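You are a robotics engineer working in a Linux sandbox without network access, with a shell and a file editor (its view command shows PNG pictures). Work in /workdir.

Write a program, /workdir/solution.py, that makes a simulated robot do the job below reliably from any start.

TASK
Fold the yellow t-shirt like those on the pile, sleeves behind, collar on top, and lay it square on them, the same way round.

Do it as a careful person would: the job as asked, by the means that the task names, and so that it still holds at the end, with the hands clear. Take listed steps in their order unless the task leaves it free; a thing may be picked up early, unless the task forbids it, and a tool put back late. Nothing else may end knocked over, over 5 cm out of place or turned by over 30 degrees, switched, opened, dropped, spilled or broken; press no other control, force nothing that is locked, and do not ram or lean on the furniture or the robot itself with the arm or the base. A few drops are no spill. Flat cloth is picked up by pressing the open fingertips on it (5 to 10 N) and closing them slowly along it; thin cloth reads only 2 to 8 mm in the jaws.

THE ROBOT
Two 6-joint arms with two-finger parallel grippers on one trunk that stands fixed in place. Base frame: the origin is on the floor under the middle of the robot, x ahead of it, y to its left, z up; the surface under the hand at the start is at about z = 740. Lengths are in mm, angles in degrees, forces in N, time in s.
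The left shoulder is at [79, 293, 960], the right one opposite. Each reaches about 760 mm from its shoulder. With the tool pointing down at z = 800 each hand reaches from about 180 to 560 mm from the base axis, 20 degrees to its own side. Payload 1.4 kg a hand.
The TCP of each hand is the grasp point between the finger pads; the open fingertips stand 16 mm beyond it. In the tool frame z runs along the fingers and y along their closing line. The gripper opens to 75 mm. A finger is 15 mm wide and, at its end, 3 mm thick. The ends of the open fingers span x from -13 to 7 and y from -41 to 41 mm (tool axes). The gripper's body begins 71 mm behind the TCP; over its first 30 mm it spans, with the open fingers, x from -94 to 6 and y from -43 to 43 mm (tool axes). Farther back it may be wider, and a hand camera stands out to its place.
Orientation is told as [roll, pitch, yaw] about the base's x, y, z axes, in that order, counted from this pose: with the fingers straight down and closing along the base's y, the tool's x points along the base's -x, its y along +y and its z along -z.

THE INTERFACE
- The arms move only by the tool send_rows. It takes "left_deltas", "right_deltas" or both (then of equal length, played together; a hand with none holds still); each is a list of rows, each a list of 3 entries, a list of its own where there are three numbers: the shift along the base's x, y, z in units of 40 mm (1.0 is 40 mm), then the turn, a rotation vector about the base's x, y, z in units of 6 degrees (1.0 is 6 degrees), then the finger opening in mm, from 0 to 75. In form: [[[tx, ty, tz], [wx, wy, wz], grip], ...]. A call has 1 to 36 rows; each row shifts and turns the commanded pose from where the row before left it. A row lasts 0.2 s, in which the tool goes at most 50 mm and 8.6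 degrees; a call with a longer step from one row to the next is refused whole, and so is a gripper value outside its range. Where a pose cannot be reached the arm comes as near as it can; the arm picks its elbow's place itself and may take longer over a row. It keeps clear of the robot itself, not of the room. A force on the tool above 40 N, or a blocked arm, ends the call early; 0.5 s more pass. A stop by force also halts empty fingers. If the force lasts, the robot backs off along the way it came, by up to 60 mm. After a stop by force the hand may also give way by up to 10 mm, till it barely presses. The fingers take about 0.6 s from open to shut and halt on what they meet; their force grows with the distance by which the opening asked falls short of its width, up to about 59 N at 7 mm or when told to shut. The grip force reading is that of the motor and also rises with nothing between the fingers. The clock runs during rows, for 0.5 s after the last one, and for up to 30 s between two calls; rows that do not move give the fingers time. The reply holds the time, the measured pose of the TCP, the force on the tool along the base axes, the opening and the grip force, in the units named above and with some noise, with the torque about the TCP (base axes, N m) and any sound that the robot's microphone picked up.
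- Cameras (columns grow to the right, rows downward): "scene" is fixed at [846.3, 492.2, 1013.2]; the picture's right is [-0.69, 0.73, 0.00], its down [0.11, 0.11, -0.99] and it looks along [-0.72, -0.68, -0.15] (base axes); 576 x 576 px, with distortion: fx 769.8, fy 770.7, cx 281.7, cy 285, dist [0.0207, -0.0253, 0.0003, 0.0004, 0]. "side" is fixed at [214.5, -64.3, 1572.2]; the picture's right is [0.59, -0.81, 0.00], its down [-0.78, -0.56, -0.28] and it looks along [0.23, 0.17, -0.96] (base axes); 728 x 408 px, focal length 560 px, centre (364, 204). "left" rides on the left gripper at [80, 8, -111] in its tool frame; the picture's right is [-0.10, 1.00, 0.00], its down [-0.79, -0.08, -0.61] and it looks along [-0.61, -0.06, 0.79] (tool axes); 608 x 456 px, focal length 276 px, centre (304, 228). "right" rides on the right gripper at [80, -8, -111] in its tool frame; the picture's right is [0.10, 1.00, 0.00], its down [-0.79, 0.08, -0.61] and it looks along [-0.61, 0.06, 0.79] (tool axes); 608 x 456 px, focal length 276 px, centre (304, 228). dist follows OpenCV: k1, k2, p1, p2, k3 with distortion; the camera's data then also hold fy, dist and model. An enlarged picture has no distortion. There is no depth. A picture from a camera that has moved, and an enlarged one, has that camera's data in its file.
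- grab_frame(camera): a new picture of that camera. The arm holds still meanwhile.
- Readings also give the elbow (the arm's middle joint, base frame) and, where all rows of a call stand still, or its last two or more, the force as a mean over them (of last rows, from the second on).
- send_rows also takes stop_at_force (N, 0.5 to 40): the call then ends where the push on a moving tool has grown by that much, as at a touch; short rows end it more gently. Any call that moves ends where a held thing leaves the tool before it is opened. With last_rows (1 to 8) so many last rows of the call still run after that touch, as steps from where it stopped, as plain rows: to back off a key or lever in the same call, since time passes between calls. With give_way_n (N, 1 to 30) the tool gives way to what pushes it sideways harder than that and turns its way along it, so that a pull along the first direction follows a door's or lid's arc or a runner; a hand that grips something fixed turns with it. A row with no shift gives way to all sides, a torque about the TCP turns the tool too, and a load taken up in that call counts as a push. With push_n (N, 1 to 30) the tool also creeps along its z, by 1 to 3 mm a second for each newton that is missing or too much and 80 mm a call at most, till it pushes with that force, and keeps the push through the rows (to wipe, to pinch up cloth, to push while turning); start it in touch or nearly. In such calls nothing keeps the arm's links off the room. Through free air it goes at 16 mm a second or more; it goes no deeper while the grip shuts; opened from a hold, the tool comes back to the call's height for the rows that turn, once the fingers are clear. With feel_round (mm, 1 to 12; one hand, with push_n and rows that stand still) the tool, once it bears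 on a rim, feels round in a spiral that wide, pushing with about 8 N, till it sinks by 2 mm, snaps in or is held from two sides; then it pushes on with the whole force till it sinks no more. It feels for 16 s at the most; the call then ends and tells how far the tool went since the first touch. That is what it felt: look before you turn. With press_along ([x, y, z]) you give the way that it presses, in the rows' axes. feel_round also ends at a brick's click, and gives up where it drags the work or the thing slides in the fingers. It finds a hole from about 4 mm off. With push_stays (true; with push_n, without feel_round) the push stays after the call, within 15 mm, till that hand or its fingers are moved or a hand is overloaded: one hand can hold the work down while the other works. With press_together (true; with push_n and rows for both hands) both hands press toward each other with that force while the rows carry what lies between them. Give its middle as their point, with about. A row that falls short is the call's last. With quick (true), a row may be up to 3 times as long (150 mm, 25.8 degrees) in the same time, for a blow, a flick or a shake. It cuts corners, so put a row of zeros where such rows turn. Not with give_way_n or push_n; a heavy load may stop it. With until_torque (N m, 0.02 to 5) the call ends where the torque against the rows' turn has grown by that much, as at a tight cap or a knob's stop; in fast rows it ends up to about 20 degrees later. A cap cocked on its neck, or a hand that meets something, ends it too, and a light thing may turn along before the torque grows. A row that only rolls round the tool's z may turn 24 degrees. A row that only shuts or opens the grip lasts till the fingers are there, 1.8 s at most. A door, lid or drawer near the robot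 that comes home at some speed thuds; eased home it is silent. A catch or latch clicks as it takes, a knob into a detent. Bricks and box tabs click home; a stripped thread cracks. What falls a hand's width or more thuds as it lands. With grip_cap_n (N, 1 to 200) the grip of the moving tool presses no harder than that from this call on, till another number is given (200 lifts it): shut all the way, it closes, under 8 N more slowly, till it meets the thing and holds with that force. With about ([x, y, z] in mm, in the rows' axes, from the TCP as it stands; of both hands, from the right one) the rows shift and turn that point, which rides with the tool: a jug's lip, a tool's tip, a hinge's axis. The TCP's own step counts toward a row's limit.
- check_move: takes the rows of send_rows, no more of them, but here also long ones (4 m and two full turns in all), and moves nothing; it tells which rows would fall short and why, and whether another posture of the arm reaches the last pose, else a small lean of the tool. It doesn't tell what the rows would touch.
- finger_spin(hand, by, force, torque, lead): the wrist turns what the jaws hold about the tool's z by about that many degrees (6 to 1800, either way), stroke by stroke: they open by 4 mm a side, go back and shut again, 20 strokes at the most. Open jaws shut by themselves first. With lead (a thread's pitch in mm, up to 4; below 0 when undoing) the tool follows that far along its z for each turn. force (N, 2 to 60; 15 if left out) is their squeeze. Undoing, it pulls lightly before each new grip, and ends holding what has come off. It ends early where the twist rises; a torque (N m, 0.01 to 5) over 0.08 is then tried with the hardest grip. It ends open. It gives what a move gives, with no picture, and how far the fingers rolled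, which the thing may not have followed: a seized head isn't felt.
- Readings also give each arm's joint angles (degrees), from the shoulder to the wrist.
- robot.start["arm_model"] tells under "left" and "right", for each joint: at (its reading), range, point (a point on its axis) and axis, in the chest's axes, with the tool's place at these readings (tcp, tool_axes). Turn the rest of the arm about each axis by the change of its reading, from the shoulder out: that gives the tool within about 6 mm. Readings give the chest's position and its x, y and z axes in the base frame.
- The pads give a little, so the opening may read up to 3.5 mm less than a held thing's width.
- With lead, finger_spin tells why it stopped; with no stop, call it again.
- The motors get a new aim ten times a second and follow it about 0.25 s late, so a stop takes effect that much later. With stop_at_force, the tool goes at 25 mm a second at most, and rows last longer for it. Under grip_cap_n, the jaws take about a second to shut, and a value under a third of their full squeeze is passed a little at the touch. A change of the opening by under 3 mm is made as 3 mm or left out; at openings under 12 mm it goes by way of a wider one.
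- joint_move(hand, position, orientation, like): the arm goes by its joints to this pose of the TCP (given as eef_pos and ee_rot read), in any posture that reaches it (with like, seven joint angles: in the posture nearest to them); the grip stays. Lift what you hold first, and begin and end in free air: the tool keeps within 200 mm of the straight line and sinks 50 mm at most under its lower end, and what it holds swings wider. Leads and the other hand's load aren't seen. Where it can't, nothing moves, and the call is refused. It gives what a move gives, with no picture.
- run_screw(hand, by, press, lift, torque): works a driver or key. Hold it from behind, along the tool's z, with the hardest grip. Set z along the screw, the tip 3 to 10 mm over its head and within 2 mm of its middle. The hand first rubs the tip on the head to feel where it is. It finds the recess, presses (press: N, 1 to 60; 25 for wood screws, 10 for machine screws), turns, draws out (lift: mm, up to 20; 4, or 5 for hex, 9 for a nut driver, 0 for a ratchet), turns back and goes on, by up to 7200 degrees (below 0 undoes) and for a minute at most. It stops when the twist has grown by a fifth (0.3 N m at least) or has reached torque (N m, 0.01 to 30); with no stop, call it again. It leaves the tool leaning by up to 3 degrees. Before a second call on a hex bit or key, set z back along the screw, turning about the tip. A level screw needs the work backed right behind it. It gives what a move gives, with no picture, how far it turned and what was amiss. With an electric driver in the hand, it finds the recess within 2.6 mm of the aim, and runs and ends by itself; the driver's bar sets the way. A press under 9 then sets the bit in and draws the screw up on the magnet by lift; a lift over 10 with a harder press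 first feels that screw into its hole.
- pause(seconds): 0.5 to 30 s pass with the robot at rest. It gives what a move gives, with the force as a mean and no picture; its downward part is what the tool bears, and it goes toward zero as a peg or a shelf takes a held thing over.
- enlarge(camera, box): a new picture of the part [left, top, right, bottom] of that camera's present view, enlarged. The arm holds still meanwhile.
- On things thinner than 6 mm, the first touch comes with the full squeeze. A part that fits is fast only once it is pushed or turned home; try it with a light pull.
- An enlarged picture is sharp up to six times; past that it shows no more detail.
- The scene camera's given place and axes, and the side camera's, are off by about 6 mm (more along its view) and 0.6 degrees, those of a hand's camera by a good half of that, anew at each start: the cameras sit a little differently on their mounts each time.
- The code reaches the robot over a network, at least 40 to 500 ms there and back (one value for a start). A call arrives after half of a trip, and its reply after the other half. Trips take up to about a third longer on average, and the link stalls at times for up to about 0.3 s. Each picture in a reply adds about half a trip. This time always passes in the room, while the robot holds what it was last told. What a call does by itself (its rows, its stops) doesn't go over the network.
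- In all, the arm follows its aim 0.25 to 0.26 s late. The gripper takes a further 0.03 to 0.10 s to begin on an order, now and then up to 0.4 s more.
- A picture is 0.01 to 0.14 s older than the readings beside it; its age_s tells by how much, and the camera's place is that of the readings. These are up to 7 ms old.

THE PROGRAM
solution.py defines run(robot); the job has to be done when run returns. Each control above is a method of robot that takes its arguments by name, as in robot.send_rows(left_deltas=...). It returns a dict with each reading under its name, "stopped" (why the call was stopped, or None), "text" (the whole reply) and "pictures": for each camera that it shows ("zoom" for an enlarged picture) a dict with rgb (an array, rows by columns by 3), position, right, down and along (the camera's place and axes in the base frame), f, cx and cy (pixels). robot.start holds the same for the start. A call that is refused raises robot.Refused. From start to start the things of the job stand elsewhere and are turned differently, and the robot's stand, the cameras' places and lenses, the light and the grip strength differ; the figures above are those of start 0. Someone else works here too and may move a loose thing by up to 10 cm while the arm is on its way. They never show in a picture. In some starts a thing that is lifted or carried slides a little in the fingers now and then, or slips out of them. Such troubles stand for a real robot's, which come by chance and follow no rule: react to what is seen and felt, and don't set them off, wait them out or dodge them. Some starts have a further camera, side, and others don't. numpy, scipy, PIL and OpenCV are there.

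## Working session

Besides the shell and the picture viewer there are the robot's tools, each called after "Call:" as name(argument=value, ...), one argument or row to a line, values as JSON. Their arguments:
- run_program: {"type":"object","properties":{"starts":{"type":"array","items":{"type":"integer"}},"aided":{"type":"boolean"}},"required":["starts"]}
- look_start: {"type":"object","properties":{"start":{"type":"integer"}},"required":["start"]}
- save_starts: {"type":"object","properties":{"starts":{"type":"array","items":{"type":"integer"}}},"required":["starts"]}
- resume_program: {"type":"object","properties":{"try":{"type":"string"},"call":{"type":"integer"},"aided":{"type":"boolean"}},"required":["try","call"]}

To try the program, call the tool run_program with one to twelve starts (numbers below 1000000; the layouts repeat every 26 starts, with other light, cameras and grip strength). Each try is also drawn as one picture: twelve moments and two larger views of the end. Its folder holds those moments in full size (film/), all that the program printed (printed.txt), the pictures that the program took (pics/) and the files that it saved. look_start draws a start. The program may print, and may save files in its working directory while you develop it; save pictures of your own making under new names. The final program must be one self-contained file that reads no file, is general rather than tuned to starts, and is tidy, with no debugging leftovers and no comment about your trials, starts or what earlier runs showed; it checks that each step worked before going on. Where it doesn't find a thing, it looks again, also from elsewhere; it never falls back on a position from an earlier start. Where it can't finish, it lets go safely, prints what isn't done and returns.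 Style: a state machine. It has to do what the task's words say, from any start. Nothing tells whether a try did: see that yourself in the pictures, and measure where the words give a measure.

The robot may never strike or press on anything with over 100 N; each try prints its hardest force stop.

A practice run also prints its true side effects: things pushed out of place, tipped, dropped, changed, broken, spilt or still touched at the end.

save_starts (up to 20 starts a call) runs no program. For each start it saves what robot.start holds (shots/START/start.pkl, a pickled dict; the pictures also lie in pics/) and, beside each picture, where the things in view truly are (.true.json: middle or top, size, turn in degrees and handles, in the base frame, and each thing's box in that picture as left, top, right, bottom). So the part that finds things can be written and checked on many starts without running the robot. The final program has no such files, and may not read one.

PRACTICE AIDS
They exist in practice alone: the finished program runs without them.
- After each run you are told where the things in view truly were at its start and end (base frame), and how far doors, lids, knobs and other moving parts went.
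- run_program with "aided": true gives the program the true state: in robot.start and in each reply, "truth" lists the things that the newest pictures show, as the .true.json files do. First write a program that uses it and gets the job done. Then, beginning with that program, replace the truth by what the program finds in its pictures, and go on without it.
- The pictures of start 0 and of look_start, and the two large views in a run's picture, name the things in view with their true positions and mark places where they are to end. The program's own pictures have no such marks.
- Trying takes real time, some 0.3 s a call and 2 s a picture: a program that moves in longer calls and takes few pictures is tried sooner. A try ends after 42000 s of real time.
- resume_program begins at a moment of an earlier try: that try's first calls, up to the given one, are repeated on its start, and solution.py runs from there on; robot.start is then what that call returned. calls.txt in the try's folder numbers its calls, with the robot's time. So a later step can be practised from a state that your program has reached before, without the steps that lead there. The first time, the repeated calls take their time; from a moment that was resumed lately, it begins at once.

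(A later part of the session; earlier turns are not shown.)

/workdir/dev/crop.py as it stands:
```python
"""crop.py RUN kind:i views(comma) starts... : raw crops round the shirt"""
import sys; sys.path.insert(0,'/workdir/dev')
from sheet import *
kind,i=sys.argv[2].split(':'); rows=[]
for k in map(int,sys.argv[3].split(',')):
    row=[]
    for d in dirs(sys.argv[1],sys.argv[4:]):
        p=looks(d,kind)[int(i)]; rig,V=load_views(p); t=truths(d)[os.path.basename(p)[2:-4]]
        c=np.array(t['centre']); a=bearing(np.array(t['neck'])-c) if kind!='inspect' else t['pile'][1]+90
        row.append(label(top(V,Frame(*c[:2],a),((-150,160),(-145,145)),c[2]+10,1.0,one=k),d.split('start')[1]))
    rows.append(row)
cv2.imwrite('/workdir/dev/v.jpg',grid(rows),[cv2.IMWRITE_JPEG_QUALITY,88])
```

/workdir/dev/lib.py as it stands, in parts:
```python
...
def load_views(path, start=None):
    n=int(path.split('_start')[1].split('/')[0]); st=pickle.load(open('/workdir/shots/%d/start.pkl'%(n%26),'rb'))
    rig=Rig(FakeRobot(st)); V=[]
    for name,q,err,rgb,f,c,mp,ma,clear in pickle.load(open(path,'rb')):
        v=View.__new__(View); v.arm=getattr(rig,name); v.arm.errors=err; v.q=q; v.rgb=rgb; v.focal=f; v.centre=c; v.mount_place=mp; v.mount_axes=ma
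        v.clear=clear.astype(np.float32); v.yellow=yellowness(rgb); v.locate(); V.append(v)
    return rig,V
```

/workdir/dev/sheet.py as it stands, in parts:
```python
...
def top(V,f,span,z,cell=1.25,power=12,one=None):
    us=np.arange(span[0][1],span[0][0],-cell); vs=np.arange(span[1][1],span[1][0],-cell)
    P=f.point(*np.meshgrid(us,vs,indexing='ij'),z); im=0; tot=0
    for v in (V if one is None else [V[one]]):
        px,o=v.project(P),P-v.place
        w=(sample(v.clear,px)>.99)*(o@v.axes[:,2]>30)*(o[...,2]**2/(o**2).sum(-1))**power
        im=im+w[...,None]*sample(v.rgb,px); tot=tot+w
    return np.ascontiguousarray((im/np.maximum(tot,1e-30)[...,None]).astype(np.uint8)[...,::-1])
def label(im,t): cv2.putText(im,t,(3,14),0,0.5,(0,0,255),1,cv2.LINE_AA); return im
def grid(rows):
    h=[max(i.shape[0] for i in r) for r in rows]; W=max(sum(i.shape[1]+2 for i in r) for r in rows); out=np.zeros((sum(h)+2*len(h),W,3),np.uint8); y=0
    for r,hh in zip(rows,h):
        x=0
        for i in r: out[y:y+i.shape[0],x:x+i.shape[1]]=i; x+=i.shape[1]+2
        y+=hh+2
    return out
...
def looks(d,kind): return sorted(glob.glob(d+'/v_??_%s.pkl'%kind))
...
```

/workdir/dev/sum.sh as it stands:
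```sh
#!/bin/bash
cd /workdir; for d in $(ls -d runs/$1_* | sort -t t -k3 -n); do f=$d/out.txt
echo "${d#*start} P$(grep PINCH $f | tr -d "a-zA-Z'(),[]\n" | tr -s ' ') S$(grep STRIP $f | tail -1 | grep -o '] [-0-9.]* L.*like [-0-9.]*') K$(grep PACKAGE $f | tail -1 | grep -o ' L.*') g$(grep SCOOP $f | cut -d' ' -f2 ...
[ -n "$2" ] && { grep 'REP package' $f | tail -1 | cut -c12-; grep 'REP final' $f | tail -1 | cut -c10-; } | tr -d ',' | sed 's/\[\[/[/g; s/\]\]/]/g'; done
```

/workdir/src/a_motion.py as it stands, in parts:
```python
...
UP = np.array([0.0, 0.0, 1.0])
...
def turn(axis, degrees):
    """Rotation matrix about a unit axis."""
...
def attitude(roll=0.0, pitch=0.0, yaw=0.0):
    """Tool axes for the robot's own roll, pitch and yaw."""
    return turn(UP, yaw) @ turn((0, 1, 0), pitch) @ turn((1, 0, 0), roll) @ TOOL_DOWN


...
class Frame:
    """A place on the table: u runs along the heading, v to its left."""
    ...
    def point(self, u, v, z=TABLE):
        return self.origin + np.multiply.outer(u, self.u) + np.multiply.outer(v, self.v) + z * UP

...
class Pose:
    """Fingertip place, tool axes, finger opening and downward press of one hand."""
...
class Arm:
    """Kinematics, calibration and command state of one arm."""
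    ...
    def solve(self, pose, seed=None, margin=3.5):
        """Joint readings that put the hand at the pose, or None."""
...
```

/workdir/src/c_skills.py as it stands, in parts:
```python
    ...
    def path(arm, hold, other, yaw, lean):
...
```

```bash
cd /workdir; dev/sum.sh 032 1; ls runs/032_start2106 runs/032_start2106/film; du -sh runs
```

```text
2106 P 1.5 2.4 2.4 3.3 2.7 2.7 S] -0.4 L 443 W 174 neck -5 like 2.3 K L 216 W 188 neck 11 like 1.6 g6.6 [-8 0 100 -56] O [-3 -2 -1 21]
 hem [90 31] [83 -26] slv [22 63] [-1 -45] neck [111 8] c [-4 4] top 774
 hem [86 61] [80 -10] slv [23 78] [0 -30] neck [102 19] c [-4 21] top 849 pile [7 6] 0
2138 P 2.2 3.5 2.3 3.1 2.3 2.6 S] 0.6 L 444 W 178 neck 0 like 2.7 K L 214 W 188 neck -16 like -0.9 g5.5 [-2 0 102 -56] O [-5 1 3 25]
 hem [87 46] [86 -36] slv [-25 33] [0 -49] neck [100 -10] c [-13 -3] top 775
 hem [99 91] [94 -1] slv [-9 58] [11 -29] neck [97 21] c [-1 24] top 845 pile [4 8] 1
2176 P 2.5 2.0 2.2 2.8 2.2 2.8 S] 1.3 L 246 W 178 neck 0 like -2.7 K L 236 W 188 neck -10 like 0.7 g4.5 [-4 0 111 -56] O [3 -2 6 24]
 hem [57 32] [52 -34] slv [16 62] [15 -49] neck [118 -8] c [-11 1] top 780
 hem [55 85] [44 -8] slv [17 91] [17 -8] neck [81 13] c [-12 33] top 849 pile [1 -7] 7
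2203 P 2.5 4.0 2.9 4.2 3.4 2.7 S] 0.6 L 439 W 176 neck -7 like 1.3 K L 223 W 190 neck 1 like 1.6 g6.7 [-2 40 104 -56] O [1 -4 5 15]
 hem [51 30] [56 -29] slv [19 14] [-4 -58] neck [101 -9] c [-19 -5] top 773
 hem [41 52] [50 -8] slv [9 30] [-6 -46] neck [80 6] c [-27 8] top 851 pile [-11 0] -2
2212 P 1.9 3.0 2.2 3.8 3.2 2.7 S] 0.2 L 436 W 180 neck 4 like 2.6 K L 219 W 190 neck -7 like 2.3 g4.6 [-10 15 101 -56] O [-5 -2 0 20]
 hem [79 27] [74 -65] slv [28 17] [30 -66] neck [114 -26] c [-3 -17] top 780
 hem [64 62] [53 -43] slv [16 50] [18 -38] neck [63 -5] c [-15 10] top 855 pile [-4 -6] -1
2259 P 2.2 3.5 2.8 3.4 2.8 3.7 S] 0.7 L 443 W 185 neck -3 like 2.4 K L 229 W 194 neck 3 like 1.9 g4.2 [-6 10 108 -58] O [-1 -4 -5 50]
 hem [61 61] [53 -47] slv [4 50] [0 -50] neck [102 10] c [-21 4] top 774
 hem [-63 213] [35 165] slv [6 65] [2 -37] neck [71 27] c [-28 59] top 846 pile [-1 10] 1
2283 P 2.2 3.3 2.2 3.7 3.0 2.6 S] 1.7 L 445 W 182 neck -3 like 2.5 K L 243 W 196 neck 10 like 2.0 g5.5 [2 15 111 -57] O [3 -0 -3 17]
 hem [33 47] [30 -34] slv [3 49] [3 -54] neck [105 9] c [-27 1] top 772
 hem [32 67] [28 -16] slv [4 71] [4 -33] neck [74 29] c [-28 23] top 846 pile [-11 3] -1
2289 P 2.2 2.9 2.4 2.6 3.2 2.7 S] -0.4 L 443 W 182 neck 1 like 2.3 K L 224 W 192 neck -15 like 1.8 g5.0 [-4 0 104 -58] O [-3 2 2 50]
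 hem [73 49] [70 -37] slv [-17 35] [6 -48] neck [102 -11] c [-15 -2] top 774
 hem [-2 212] [66 135] slv [14 64] [6 -33] neck [100 -2] c [-9 56] top 843 pile [2 6] 1
2319 P 1.9 3.4 3.0 3.0 3.0 3.8 S] 0.4 L 439 W 180 neck -11 like 3.0 K L 224 W 188 neck -1 like 2.6 g8.7 [-6 0 105 -52] O [-5 5 0 30]
 hem [76 36] [66 -43] slv [17 41] [10 -65] neck [109 -1] c [-10 -4] top 774
 hem [78 72] [65 -12] slv [23 59] [12 -45] neck [90 12] c [-5 25] top 853 pile [-3 6] 0
2348 P 2.6 2.9 2.9 3.1 3.5 3.7 S] 2.8 L 445 W 180 neck 4 like 2.8 K L 223 W 188 neck -13 like 0.3 g7.9 [-8 0 103 -55] O [-3 3 0 24]
 hem [73 42] [68 -47] slv [3 13] [3 -43] neck [108 -16] c [-8 -6] top 773
 hem [81 78] [81 -22] slv [7 43] [15 -7] neck [90 7] c [-1 21] top 845 pile [5 7] 1
2379 P 2.1 3.4 2.5 2.9 3.2 2.9 S] -0.1 L 441 W 178 neck -5 like 2.7 K L 215 W 180 neck -2 like 0.4 g8.6 [-8 0 98 -52] O [-7 0 1 21]
 hem [68 15] [88 -51] slv [12 7] [28 -70] neck [115 -17] c [0 -16] top 780
 hem [68 46] [78 -30] slv [8 29] [25 -45] neck [92 3] c [-4 11] top 853 pile [1 0] -0
2414 P 0.9 4.3 3.4 2.2 3.4 2.8 3.1 S] 1.8 L 440 W 182 neck -1 like 2.3 K L 222 W 208 neck -13 like -0.4 g6.5 [-16 10 104 -65] O [-3 -2 1 29]
 hem [24 140] [51 -42] slv [10 63] [2 -53] neck [101 -1] c [-22 4] top 783
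 hem [50 164] [57 -17] slv [20 84] [9 -37] neck [84 7] c [-12 29] top 854 pile [1 21] 2
runs/032_start2106:
calls.txt
film
film.png
out.txt
pics
printed.txt
s_145_fold_collar.jpg
s_148_fold_collar.jpg
s_150_fold_collar.jpg
s_231_scoop.jpg
solution.py
st_000_find_shirt.pkl
st_020_find_pile.pkl
st_036_centre_shirt.pkl
st_046_check_flat.pkl
st_054_centre_shirt.pkl
st_054_fold_side.pkl
st_077_check_side.pkl
st_085_fold_side.pkl
st_110_check_side.pkl
st_118_draw_in.pkl
st_128_check_strip.pkl
st_136_fold_collar.pkl
st_150_check_package.pkl
st_164_line_up.pkl
st_173_check_package.pkl
st_185_line_up.pkl
st_194_check_package.pkl
st_206_check_pile.pkl
st_206_line_up.pkl
st_218_lay_on.pkl
st_233_inspect.pkl
st_245_finish.pkl
v_01_find_shirt.pkl
v_02_find_pile.pkl
v_03_check_flat.pkl
v_04_check_side.pkl
v_05_check_side.pkl
v_06_check_strip.pkl
v_07_check_package.pkl
v_08_check_package.pkl
v_09_check_package.pkl
v_10_check_pile.pkl
v_11_inspect.pkl

runs/032_start2106/film:
00_0s.png
01_26s.png
02_50s.png
03_73s.png
04_96s.png
05_125s.png
06_153s.png
07_192s.png
08_234s.png
09_284s.png
10_333s.png
11_408s.png
1.2G	runs
```

```bash
cd /workdir; python3 dev/crop.py 032 inspect:0 1,2 2106 2138 2203 2319 2348 2379
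```

```text
(no output)
```

View /workdir/dev/v.jpg

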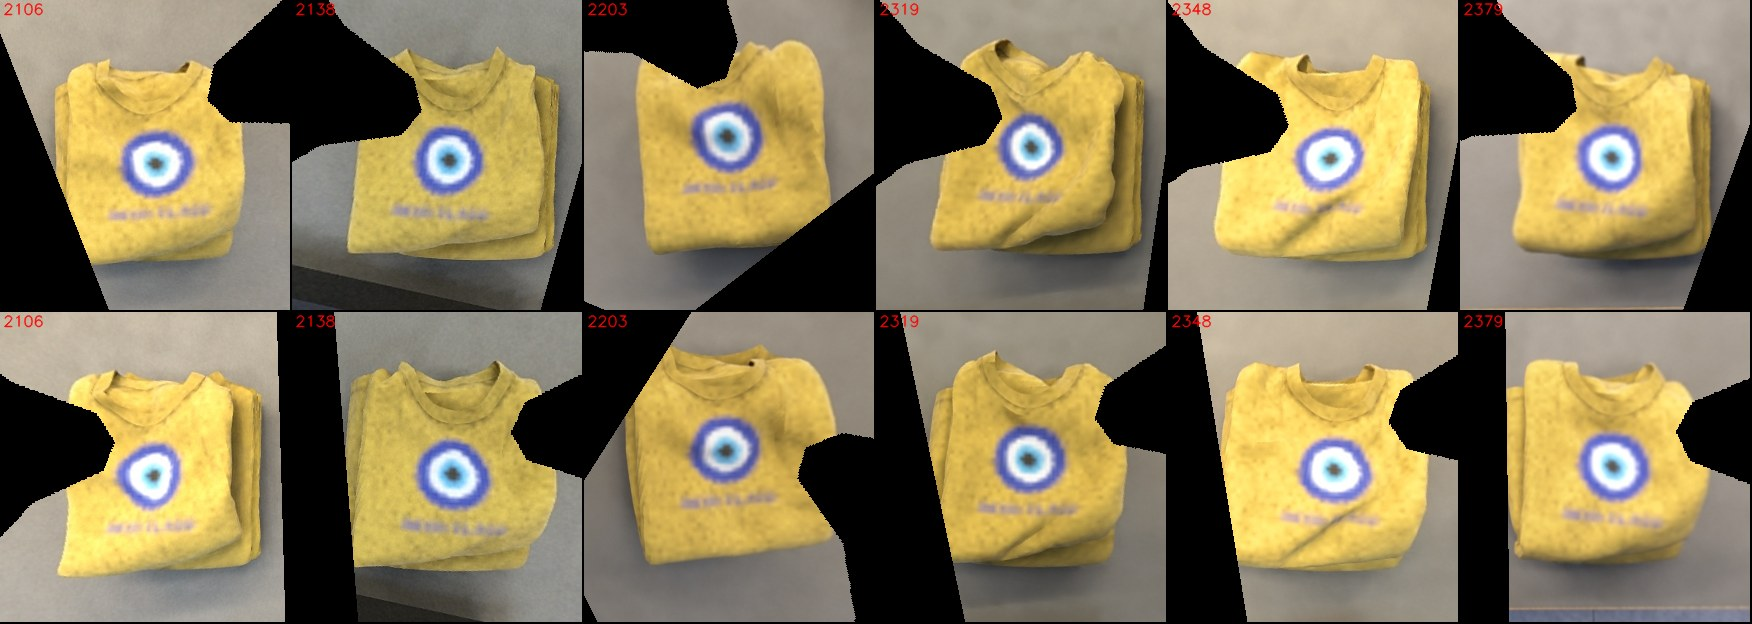

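```bash
cd /workdir; for n in 2106 2259 2289 2319; do echo == $n; sed -n '/STATE lay_on/,/STATE inspect/p' runs/032_start$n/out.txt | grep -v TRUTH | cut -c1-150; done
```

```text
== 2106
STATE lay_on call 218 t 353
  #220 send_ t=358.2 r [448.7 -100.8 852.4] [47.7 -2.5 -12.1] g0.0 F[0.4 -0.2 1.5]  
  #222 send_ t=360.3 r [445.7 -100.1 804.1] [48.1 -1.9 -11.1] g55.2 F[-0.5 -0.6 0.9]  
  #223 send_ t=361.9 r [454.0 -98.2 807.9] [48.9 -3.8 -11.3] g55.2 F[-2.1 -0.7 1.0]  
  #224 send_ t=363.3 r [451.5 -97.4 807.9] [48.7 -2.7 -11.6] g55.2 F[-1.3 -0.1 0.6]  
  #225 send_ t=366.1 r [454.5 -97.9 782.3] [48.8 -4.1 -10.9] g55.2 F[-0.4 -0.5 1.3]  
  #226 send_ t=367.5 r [454.3 -98.2 780.6] [48.5 -3.7 -11.4] g54.9 F[0.7 -0.5 2.6]  
  #227 send_ t=368.9 r [454.3 -98.2 780.5] [48.4 -3.5 -11.6] g54.9 F[0.1 -0.1 2.8]  
  #228 send_ t=370.3 r [454.6 -98.2 781.6] [48.5 -3.6 -11.6] g54.9 F[1.1 -1.2 1.3]  
  #229 send_ t=372.7 r [460.1 -64.4 786.0] [49.2 -3.3 -11.1] g55.2 F[-2.9 -1.4 2.0]  
  #230 send_ t=374.9 r [459.7 -64.8 787.6] [48.8 -2.4 -11.4] g6.6 F[-2.5 -0.4 0.6]  
SCOOP 6.6 [457.8 -54.0 761.8]
  #232 send_ t=382.7 r [438.6 -386.2 844.5] [47.9 -5.7 -9.6] g6.3 F[-3.8 2.7 0.6]  
  #233 send_ t=385.6 r [427.0 -425.2 907.3] [46.0 -11.2 -9.5] g30.3 F[3.8 -2.3 1.4]  
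NOTE shift, pitch, along, held [-8.0 0.0 100.6 -56.6]
STATE inspect call 233 t 386
== 2259
STATE lay_on call 215 t 269
  #217 send_ t=274.8 r [538.8 -264.6 848.1] [45.3 -6.2 -39.4] g0.0 F[0.3 0.4 0.6]  
  #219 send_ t=276.1 r [534.4 -262.1 798.9] [45.5 -5.5 -38.6] g55.3 F[0.3 -0.3 0.9]  
  #220 send_ t=277.2 r [541.4 -263.2 802.9] [46.4 -7.2 -38.7] g55.3 F[-3.3 0.5 1.3]  
  #221 send_ t=279.7 r [540.5 -263.2 777.0] [46.1 -6.7 -38.6] g55.3 F[-1.0 0.4 1.1]  
  #222 send_ t=280.5 r [540.3 -263.2 776.5] [46.0 -6.6 -38.7] g55.2 F[-0.1 -1.2 4.9]  
  #223 send_ t=281.6 r [541.9 -263.2 778.1] [46.4 -6.7 -39.0] g55.3 F[1.3 -1.6 -0.2]  
  #224 send_ t=283.5 r [562.8 -235.6 786.4] [47.3 -7.5 -38.7] g55.3 F[-3.6 -0.5 1.4]  
  #225 send_ t=285.4 r [559.8 -234.7 784.6] [46.5 -6.6 -38.8] g4.2 F[-0.8 -0.4 1.1]  
SCOOP 4.2 [572.6 -233.7 764.0]
  #227 send_ t=292.6 r [463.6 -548.0 840.9] [46.3 -7.4 -36.5] g4.2 F[-3.4 5.8 0.9]  
  #228 send_ t=295.5 r [437.7 -577.1 898.1] [46.0 -13.0 -36.3] g30.2 F[3.6 -5.6 0.1]  
NOTE shift, pitch, along, held [-6.0 10.0 108.1 -58.3]
STATE inspect call 228 t 296
== 2289
STATE lay_on call 196 t 219
  #198 send_ t=224.1 r [319.0 -154.7 836.4] [44.0 -3.8 -11.1] g0.0 F[0.0 -0.6 2.1]  
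  #200 send_ t=225.3 r [316.6 -153.8 790.9] [44.5 -1.9 -12.1] g55.0 F[0.5 -1.4 1.5]  
  #201 send_ t=226.4 r [324.1 -152.4 792.8] [45.2 -4.0 -11.9] g55.0 F[-0.7 0.3 -0.9]  
  #202 send_ t=227.4 r [322.4 -153.0 794.2] [45.4 -3.4 -11.6] g55.0 F[-0.1 -0.1 -2.4]  
  #203 send_ t=229.9 r [318.8 -152.0 771.6] [45.3 -3.0 -11.6] g54.7 F[-0.3 -3.3 7.1]  
  #204 send_ t=231.1 r [329.8 -151.5 775.7] [45.7 -4.5 -11.6] g55.0 F[-1.8 -0.5 0.0]  
  #205 send_ t=232.9 r [332.9 -117.5 777.4] [46.0 -3.9 -11.4] g55.0 F[-2.3 -1.2 2.0]  
  #206 send_ t=235.2 r [330.0 -118.4 779.3] [45.5 -2.8 -11.7] g5.0 F[1.6 -0.9 0.2]  
SCOOP 5.0 [337.2 -111.5 767.3]
  #208 send_ t=242.0 r [275.3 -435.9 832.6] [45.2 -3.5 -8.5] g5.0 F[-1.3 2.3 0.8]  
  #209 send_ t=244.4 r [264.9 -471.3 898.8] [41.2 -8.6 -7.4] g29.9 F[1.3 -0.4 1.0]  
NOTE shift, pitch, along, held [-4.0 0.0 104.1 -58.0]
STATE inspect call 209 t 244
== 2319
STATE lay_on call 198 t 266
  #200 send_ t=271.2 r [387.4 -120.1 846.4] [44.7 2.6 -7.9] g0.0 F[0.2 0.3 1.2]  
  #202 send_ t=272.8 r [384.3 -120.1 800.4] [44.8 3.4 -7.1] g54.7 F[0.0 -1.1 0.5]  
  #203 send_ t=273.9 r [388.2 -119.7 800.2] [45.2 2.2 -7.0] g54.7 F[-0.4 0.3 0.5]  
  #204 send_ t=276.6 r [387.8 -119.2 775.6] [45.3 2.4 -7.5] g54.7 F[0.3 -1.4 2.6]  
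  #205 send_ t=277.5 r [387.8 -119.3 775.3] [45.3 2.3 -7.4] g54.3 F[-2.2 -1.7 6.0]  
  #206 send_ t=278.7 r [388.0 -119.4 776.1] [45.6 2.1 -7.1] g54.7 F[-2.1 -0.3 3.4]  
  #207 send_ t=280.8 r [393.6 -83.1 781.8] [46.1 2.0 -6.6] g54.7 F[-2.2 -1.1 1.4]  
  #208 send_ t=282.7 r [391.2 -84.3 780.5] [45.9 2.5 -6.9] g8.7 F[1.6 -0.1 0.3]  
SCOOP 8.7 [393.4 -75.8 763.8]
  #210 send_ t=290.3 r [357.1 -406.2 840.7] [46.6 1.6 -9.8] g8.7 F[-2.3 3.4 0.9]  
  #211 send_ t=292.9 r [346.6 -444.0 902.3] [43.4 -5.6 -9.3] g30.0 F[2.7 -3.5 0.8]  
NOTE shift, pitch, along, held [-6.0 0.0 105.1 -52.9]
STATE inspect call 211 t 293
```

```bash
cd /workdir; cp -r src dev/src_old5; cat dev/lib.py | head -40; cat > dev/t9.py <<'E'
import sys; sys.path.insert(0,'/workdir/dev')
from lib import *
P=pickle.load(open('/workdir/dev/piles.pkl','rb'))
for n in sorted(P):
    st=pickle.load(open('/workdir/shots/%d/start.pkl'%n,'rb')); arm=Arm('right',st)
    x,y,a=P[n]; f=Frame(x,y,a+90); out=[]
    for S in (325,345,365):
        place=f.point(0,S); too=np.clip(np.linalg.norm((place-arm.points[0])[:2])-520,0,50); place=place+(max(305-place[0],0)-too)*f.u
        tip=place-95*f.v+20*UP; best=[]
        for pitch in (0,10,20,30):
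            for lean in range(70,0,-2):
                pose=Pose(tip,turn(f.u,lean)@attitude(0,-pitch,f.angle),0)
                if arm.solve(pose,arm.zero,margin=6) is not None: break
            best.append(lean)
        out.append('%s %s'%(place[:2].astype(int),best))
    print(n,int(x),int(y),int(a+90),*out)
print(arm.limits)
E
python3 dev/t9.py
```

```text
import glob,pickle,sys,os
src=''.join(open(f).read() for f in sorted(glob.glob('/workdir/src/[a-y]_*.py')))
exec(compile(src,'src','exec'))
class FakeRobot:
    def __init__(s,st): s.start=st
def truth_frame(t):
    c=np.array(t['own_corners']);h=(c[0]+c[1])/2
    return Frame(h[0],h[1],bearing(np.array(t['neck'])-h))
np.set_printoptions(linewidth=200,formatter={'float':lambda v:'%6.1f'%v})
def load_views(path, start=None):
    n=int(path.split('_start')[1].split('/')[0]); st=pickle.load(open('/workdir/shots/%d/start.pkl'%(n%26),'rb'))
    rig=Rig(FakeRobot(st)); V=[]
    for name,q,err,rgb,f,c,mp,ma,clear in pickle.load(open(path,'rb')):
        v=View.__new__(View); v.arm=getattr(rig,name); v.arm.errors=err; v.q=q; v.rgb=rgb; v.focal=f; v.centre=c; v.mount_place=mp; v.mount_axes=ma
        v.clear=clear.astype(np.float32); v.yellow=yellowness(rgb); v.locate(); V.append(v)
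    return rig,V
0 456 -316 -9 [485   8] [70, 70, 70, 70] [475  30] [70, 70, 70, 70] [464  52] [70, 70, 70, 70]
1 297 -368 -9 [347 -47] [70, 70, 68, 54] [350 -27] [70, 70, 66, 54] [354  -7] [70, 70, 64, 54]
2 540 -360 -3 [513 -33] [70, 70, 70, 70] [508 -12] [70, 70, 70, 70] [509   7] [70, 70, 70, 70]
3 382 -492 18 [ 303 -175] [64, 70, 70, 70] [ 303 -154] [68, 70, 70, 70] [ 303 -133] [70, 70, 70, 70]
4 444 -409 -14 [522 -93] [70, 70, 70, 70] [527 -74] [70, 70, 70, 70] [520 -51] [70, 70, 70, 70]
5 368 -347 -6 [401 -23] [70, 70, 70, 64] [404  -3] [70, 70, 70, 64] [406  16] [70, 70, 70, 64]
6 318 -292 11 [304  36] [70, 70, 70, 64] [304  56] [70, 70, 70, 64] [303  77] [70, 70, 70, 64]
7 344 -413 15 [303 -87] [70, 70, 70, 70] [303 -66] [70, 70, 70, 70] [303 -46] [70, 70, 70, 70]
8 367 -401 -13 [440 -84] [70, 70, 70, 66] [444 -64] [70, 70, 70, 66] [449 -45] [70, 70, 70, 66]
9 415 -348 -17 [508 -36] [70, 70, 70, 70] [500 -13] [70, 70, 70, 68] [491  10] [70, 70, 70, 66]
10 399 -400 -5 [427 -76] [70, 70, 70, 70] [429 -56] [70, 70, 70, 70] [430 -36] [70, 70, 70, 70]
11 384 -370 9 [333 -49] [70, 70, 70, 70] [330 -29] [70, 70, 70, 70] [326  -9] [70, 70, 70, 70]
12 357 -496 -11 [ 419 -176] [70, 70, 70, 70] [ 422 -157] [70, 70, 70, 70] [ 426 -137] [70, 70, 70, 70]
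13 371 -384 0 [371 -59] [70, 70, 70, 70] [371 -39] [70, 70, 70, 68] [371 -19] [70, 70, 70, 66]
14 519 -360 -7 [515 -32] [70, 70, 70, 70] [511 -11] [70, 70, 70, 70] [513   8] [70, 70, 70, 70]
15 388 -470 -1 [ 393 -145] [70, 70, 70, 70] [ 394 -125] [70, 70, 70, 70] [ 394 -105] [70, 70, 70, 70]
16 421 -392 -31 [553 -92] [70, 70, 70, 66] [555 -70] [70, 70, 70, 66] [566 -53] [70, 70, 70, 68]
17 433 -355 -22 [524 -41] [70, 70, 70, 68] [517 -17] [70, 70, 70, 68] [523   2] [70, 70, 70, 68]
18 435 -304 -16 [488  18] [70, 70, 70, 68] [482  41] [70, 70, 70, 66] [487  60] [70, 70, 70, 68]
19 491 -580 16 [ 401 -267] [40, 50, 60, 68] [ 395 -248] [44, 54, 62, 70] [ 390 -229] [46, 58, 66, 70]
20 406 -447 0 [ 406 -122] [70, 70, 70, 70] [ 406 -102] [70, 70, 70, 70] [406 -82] [70, 70, 70, 70]
21 405 -557 -6 [ 438 -233] [66, 70, 70, 70] [ 441 -213] [68, 70, 70, 70] [ 443 -193] [70, 70, 70, 70]
23 507 -489 -28 [ 615 -178] [70, 70, 70, 70] [ 624 -160] [70, 70, 70, 70] [ 634 -143] [70, 70, 70, 70]
24 475 -348 -11 [508 -23] [70, 70, 70, 70] [499  -1] [70, 70, 70, 70] [495  19] [70, 70, 70, 70]
25 492 -352 -1 [497 -27] [70, 70, 70, 70] [490  -6] [70, 70, 70, 70] [479  13] [70, 70, 70, 70]
[[-148.0  173.0]
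 [ -88.0  118.0]
 [   2.0  175.0]
 [ -88.0   88.0]
 [   2.0  178.0]
 [-118.0  118.0]]
```

```bash
cd /workdir; grep -v '^  #' runs/032_start2414/out.txt | cut -c1-200 | sed -n 8,50p; python3 - <<'E'
import sys; sys.path.insert(0,'/workdir/dev')
from sheet import *
d='/workdir/runs/032_start2414'; row=[]
for p in looks(d,'check_side')+looks(d,'check_strip'):
    rig,V=load_views(p); row.append(label(top(V,Frame(200,0,0),((0,560),(-200,280)),748,1.5),os.path.basename(p)))
cv2.imwrite('/workdir/dev/v.jpg',grid([row]))
E
```

```text
PILE [473.7 -490.3] -19.1 L 214 W 182 neck 2 like 2.0 797.140947449059
STATE centre_shirt call 36 t 34
STATE check_flat call 46 t 48
TRUTH 03_check_flat {'c': [[276, -142, 742], [271, 191, 742], [616, 279, 741], [624, -219, 741]], 'neck': [705.0, 32.0, 742.0], 'top': 747.0, 'centre': [505.0, 28.0, 742.0], 'size': None, 'pile': [[48
FIT [280.6 23.9] -1.3 share 0.94
STATE centre_shirt call 54 t 53
STATE fold_side call 54 t 53
FIT [287.0 16.2] -0.8 share 0.20
PINCH [('left', 0.9)]
FIT [271.2 21.8] -1.4 share 0.18
PINCH [('right', 4.3)]
STATE check_side call 79 t 92
TRUTH 04_check_side {'c': [[306, -133, 742], [264, 182, 742], [611, 271, 742], [596, 76, 757]], 'neck': [696.0, 18.0, 742.0], 'top': 767.0, 'centre': [496.0, 46.0, 744.0], 'size': None, 'pile': [[481.
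FIT [274.6 14.9] -1.3 share 0.59
PINCH [('left', 3.4)]
STATE check_side call 101 t 120
TRUTH 05_check_side {'c': [[309, -99, 742], [264, 183, 742], [611, 270, 742], [583, 73, 755]], 'neck': [695.0, 17.0, 742.0], 'top': 765.0, 'centre': [494.0, 46.0, 744.0], 'size': None, 'pile': [[481.0
FIT [273.7 15.0] -1.4 share 0.54
STATE fold_side call 109 t 126
FIT [268.2 22.1] -2.2 share 0.37
PINCH [('right', 2.2)]
FIT [259.1 23.8] -2.5 share 0.20
PINCH [('left', 3.4)]
STATE check_side call 132 t 159
TRUTH 06_check_side {'c': [[310, -106, 742], [267, 46, 758], [579, -45, 764], [578, 82, 752]], 'neck': [691.0, 28.0, 742.0], 'top': 770.0, 'centre': [488.0, 16.0, 747.0], 'size': None, 'pile': [[481.0
FIT [269.1 14.9] 2.8 share 0.21
STRIP [492.7 5.8] 0.9 L 436 W 180 neck -3 like 2.7 [[-93, -107, -101, -85, -87, -87, -87, -87, -87], [101, 99, 97, 95, 93, 91, 87, 83, 77]]
STATE draw_in call 140 t 165
STATE check_strip call 150 t 177
TRUTH 07_check_strip {'c': [[286, -111, 742], [235, 48, 757], [548, -41, 764], [546, 85, 752]], 'neck': [659.0, 33.0, 742.0], 'top': 770.0, 'centre': [456.0, 18.0, 747.0], 'size': None, 'pile': [[481.
STRIP [459.0 8.8] 1.8 L 440 W 182 neck -1 like 2.3 [[-95, -109, -105, -87, -87, -87, -89, -89, -89], [105, 103, 101, 97, 95, 91, 89, 83, 77]]
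STATE fold_collar call 158 t 181
TRUTH trace {'c': [[288, -115, 742], [246, 51, 757], [558, -42, 764], [559, 83, 752]], 'neck': [661.0, 35.0, 742.0], 'top': 769.0, 'centre': [466.0, 19.0, 747.0], 'size': None, 'pile': [[481.0, -471.0
PINCH [('left', 2.8), ('right', 3.1)]
TRUTH trace {'c': [[286, -116, 742], [243, 54, 751], [292, -47, 745], [290, 67, 753]], 'neck': [258.0, 22.0, 766.0], 'top': 794.0, 'centre': [320.0, 14.0, 752.0], 'size': None, 'pile': [[481.0, -471.0
TRUTH trace {'c': [[286, -117, 742], [243, 53, 752], [292, -47, 746], [290, 68, 755]], 'neck': [197.0, 8.0, 742.0], 'top': 782.0, 'centre': [319.0, 13.0, 751.0], 'size': None, 'pile': [[481.0, -471.0,
STATE check_package call 174 t 203
TRUTH 08_check_package {'c': [[286, -117, 742], [243, 53, 752], [292, -47, 746], [290, 68, 755]], 'neck': [197.0, 8.0, 742.0], 'top': 782.0, 'centre': [319.0, 13.0, 751.0], 'size': None, 'pile': [[481
PACKAGE [314.1 7.7] -176.1 L 230 W 214 neck -17 like 1.9
REP package hem [[36, 123], [68, -50]] slv [[26, 53], [20, -62]] neck [117, -8] c [-5, -5] top 782
STATE line_up call 188 t 216
STATE check_package call 197 t 239
TRUTH 09_check_package {'c': [[538, -54, 742], [535, -239, 752], [511, -129, 745], [484, -242, 755]], 'neck': [590.0, -207.0, 742.0], 'top': 783.0, 'centre': [470.0, -182.0, 751.0], 'size': None, 'pil
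```

View /workdir/dev/v.jpg

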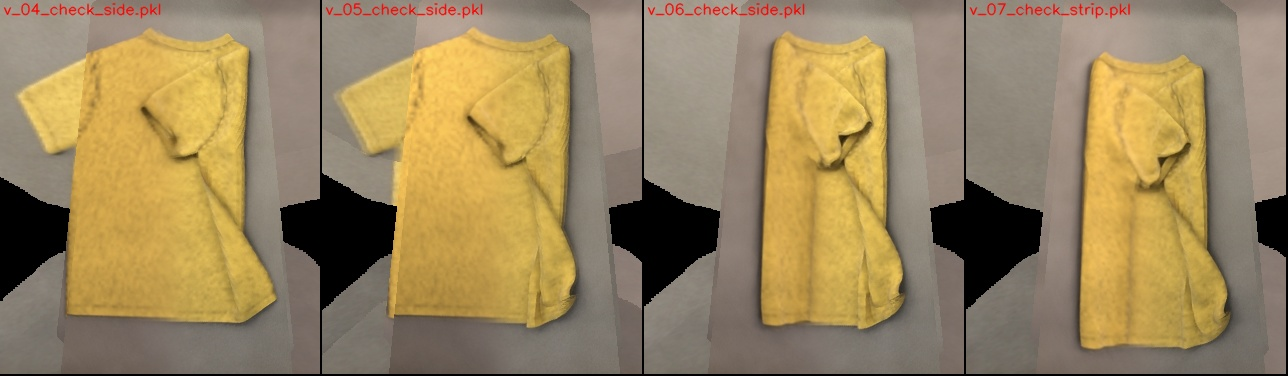

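```bash
cd /workdir; sed -n '/STATE fold_side call 54/,/STATE check_side call 79/p' runs/032_start2414/out.txt | cut -c1-200; grep ERRORS runs/032_start2414/out.txt; ls runs/032_start2414/pics | sed -n 36,44p
```

```text
STATE fold_side call 54 t 53
  #56 send_ t=57.7 l [283.7 -109.9 825.1] [2.9 1.2 -31.9] g0.0 F[-1.4 2.5 -0.1] r [396.7 -318.4 921.8] [-0.7 -2.4 3.3] g0.0 F[5.4 0.2 0.2]  
FIT [287.0 16.2] -0.8 share 0.20
  #59 send_ t=59.1 l [289.6 -112.4 790.1] [4.3 2.1 -30.0] g32.9 F[-2.3 4.7 -0.5]  
  #60 send_ t=60.1 l [291.7 -112.1 791.6] [4.1 2.1 -30.7] g32.9 F[-1.7 1.8 -0.2]  
  #61 send_ t=61.1 l [291.7 -118.2 792.8] [3.4 1.2 -31.3] g32.9 F[-2.0 1.3 -0.5]  
  #62 send_ t=63.6 l [290.7 -109.9 767.2] [4.2 2.8 -30.8] g32.9 F[-0.4 0.8 10.0]  
  #63 send_ t=64.6 l [289.5 -111.7 767.7] [4.3 2.9 -30.9] g32.9 F[-0.8 3.2 7.3]  
  #64 send_ t=66.8 l [297.1 -109.9 765.7] [2.0 1.2 -31.1] g0.9 F[2.3 -6.0 5.8]  
PINCH [('left', 0.9)]
  #65 send_ t=68.5 l [296.0 -92.1 757.9] [-17.6 -8.8 -27.7] g0.6 F[2.1 -3.1 1.2]  
  #67 send_ t=72.3 l [377.5 328.7 926.4] [-2.0 5.1 1.9] g0.6 F[0.6 -0.2 -1.1] r [578.8 -183.8 831.0] [4.5 -17.0 -30.4] g0.0 F[-6.3 -2.3 -0.3]  
FIT [271.2 21.8] -1.4 share 0.18
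  #70 send_ t=73.6 r [559.3 -188.9 782.7] [2.2 -14.7 -30.4] g32.9 F[5.5 1.2 -1.7]  
  #71 send_ t=74.7 r [566.8 -187.6 789.1] [3.7 -16.2 -30.8] g32.9 F[-1.3 0.1 -1.7]  
  #72 send_ t=75.9 r [565.6 -189.0 795.0] [3.3 -16.0 -30.5] g32.9 F[-0.1 0.1 -2.7]  
  #73 send_ t=78.4 r [563.2 -188.0 759.7] [2.9 -15.5 -30.3] g32.9 F[2.3 0.5 6.4]  
  #74 send_ t=79.2 r [563.2 -188.3 758.4] [2.9 -15.5 -30.3] g32.9 F[-3.4 -0.2 6.4]  
  #75 send_ t=81.9 r [569.0 -180.1 759.3] [2.2 -15.3 -30.7] g4.3 F[-6.6 -2.7 6.4]  
PINCH [('right', 4.3)]
  #77 send_ t=87.2 l [381.4 343.4 931.3] [-47.4 0.9 7.6] g0.6 F[0.9 -1.7 0.4] r [570.7 17.6 779.0] [-1.1 -30.9 30.8] g4.0 F[-6.8 -4.7 1.5]  
  #78 send_ t=90.1 l [376.3 366.8 984.2] [-46.4 -14.0 8.5] g23.9 F[-0.1 -0.6 -0.9] r [533.0 53.3 826.0] [-0.4 -30.4 31.0] g23.9 F[4.6 3.2 1.2]  
  #79 send_ t=91.6 l [374.0 431.3 998.7] [-43.2 -29.2 8.2] g23.9 F[-2.4 -2.8 -1.6] r [534.9 -20.1 843.0] [-1.2 -29.9 30.8] g23.9 F[5.0 3.0 0.0]  
STATE check_side call 79 t 92
ERRORS [1.2 1.2 1.1 -8.2 1.7 -0.4 0.2 0.0 -0.0 -0.8 1.4 -4.4 -5.6 -1.0 9.3] [-2.5 2.0 -0.2 0.9 -0.9 0.3 -0.4 0.3 0.0 -2.5 0.8 -4.6 5.5 0.9 1.4]
038_right.png
056_left.json
056_left.png
058_right.json
058_right.png
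061_left.json
061_left.png
062_right.json
062_right.png
```

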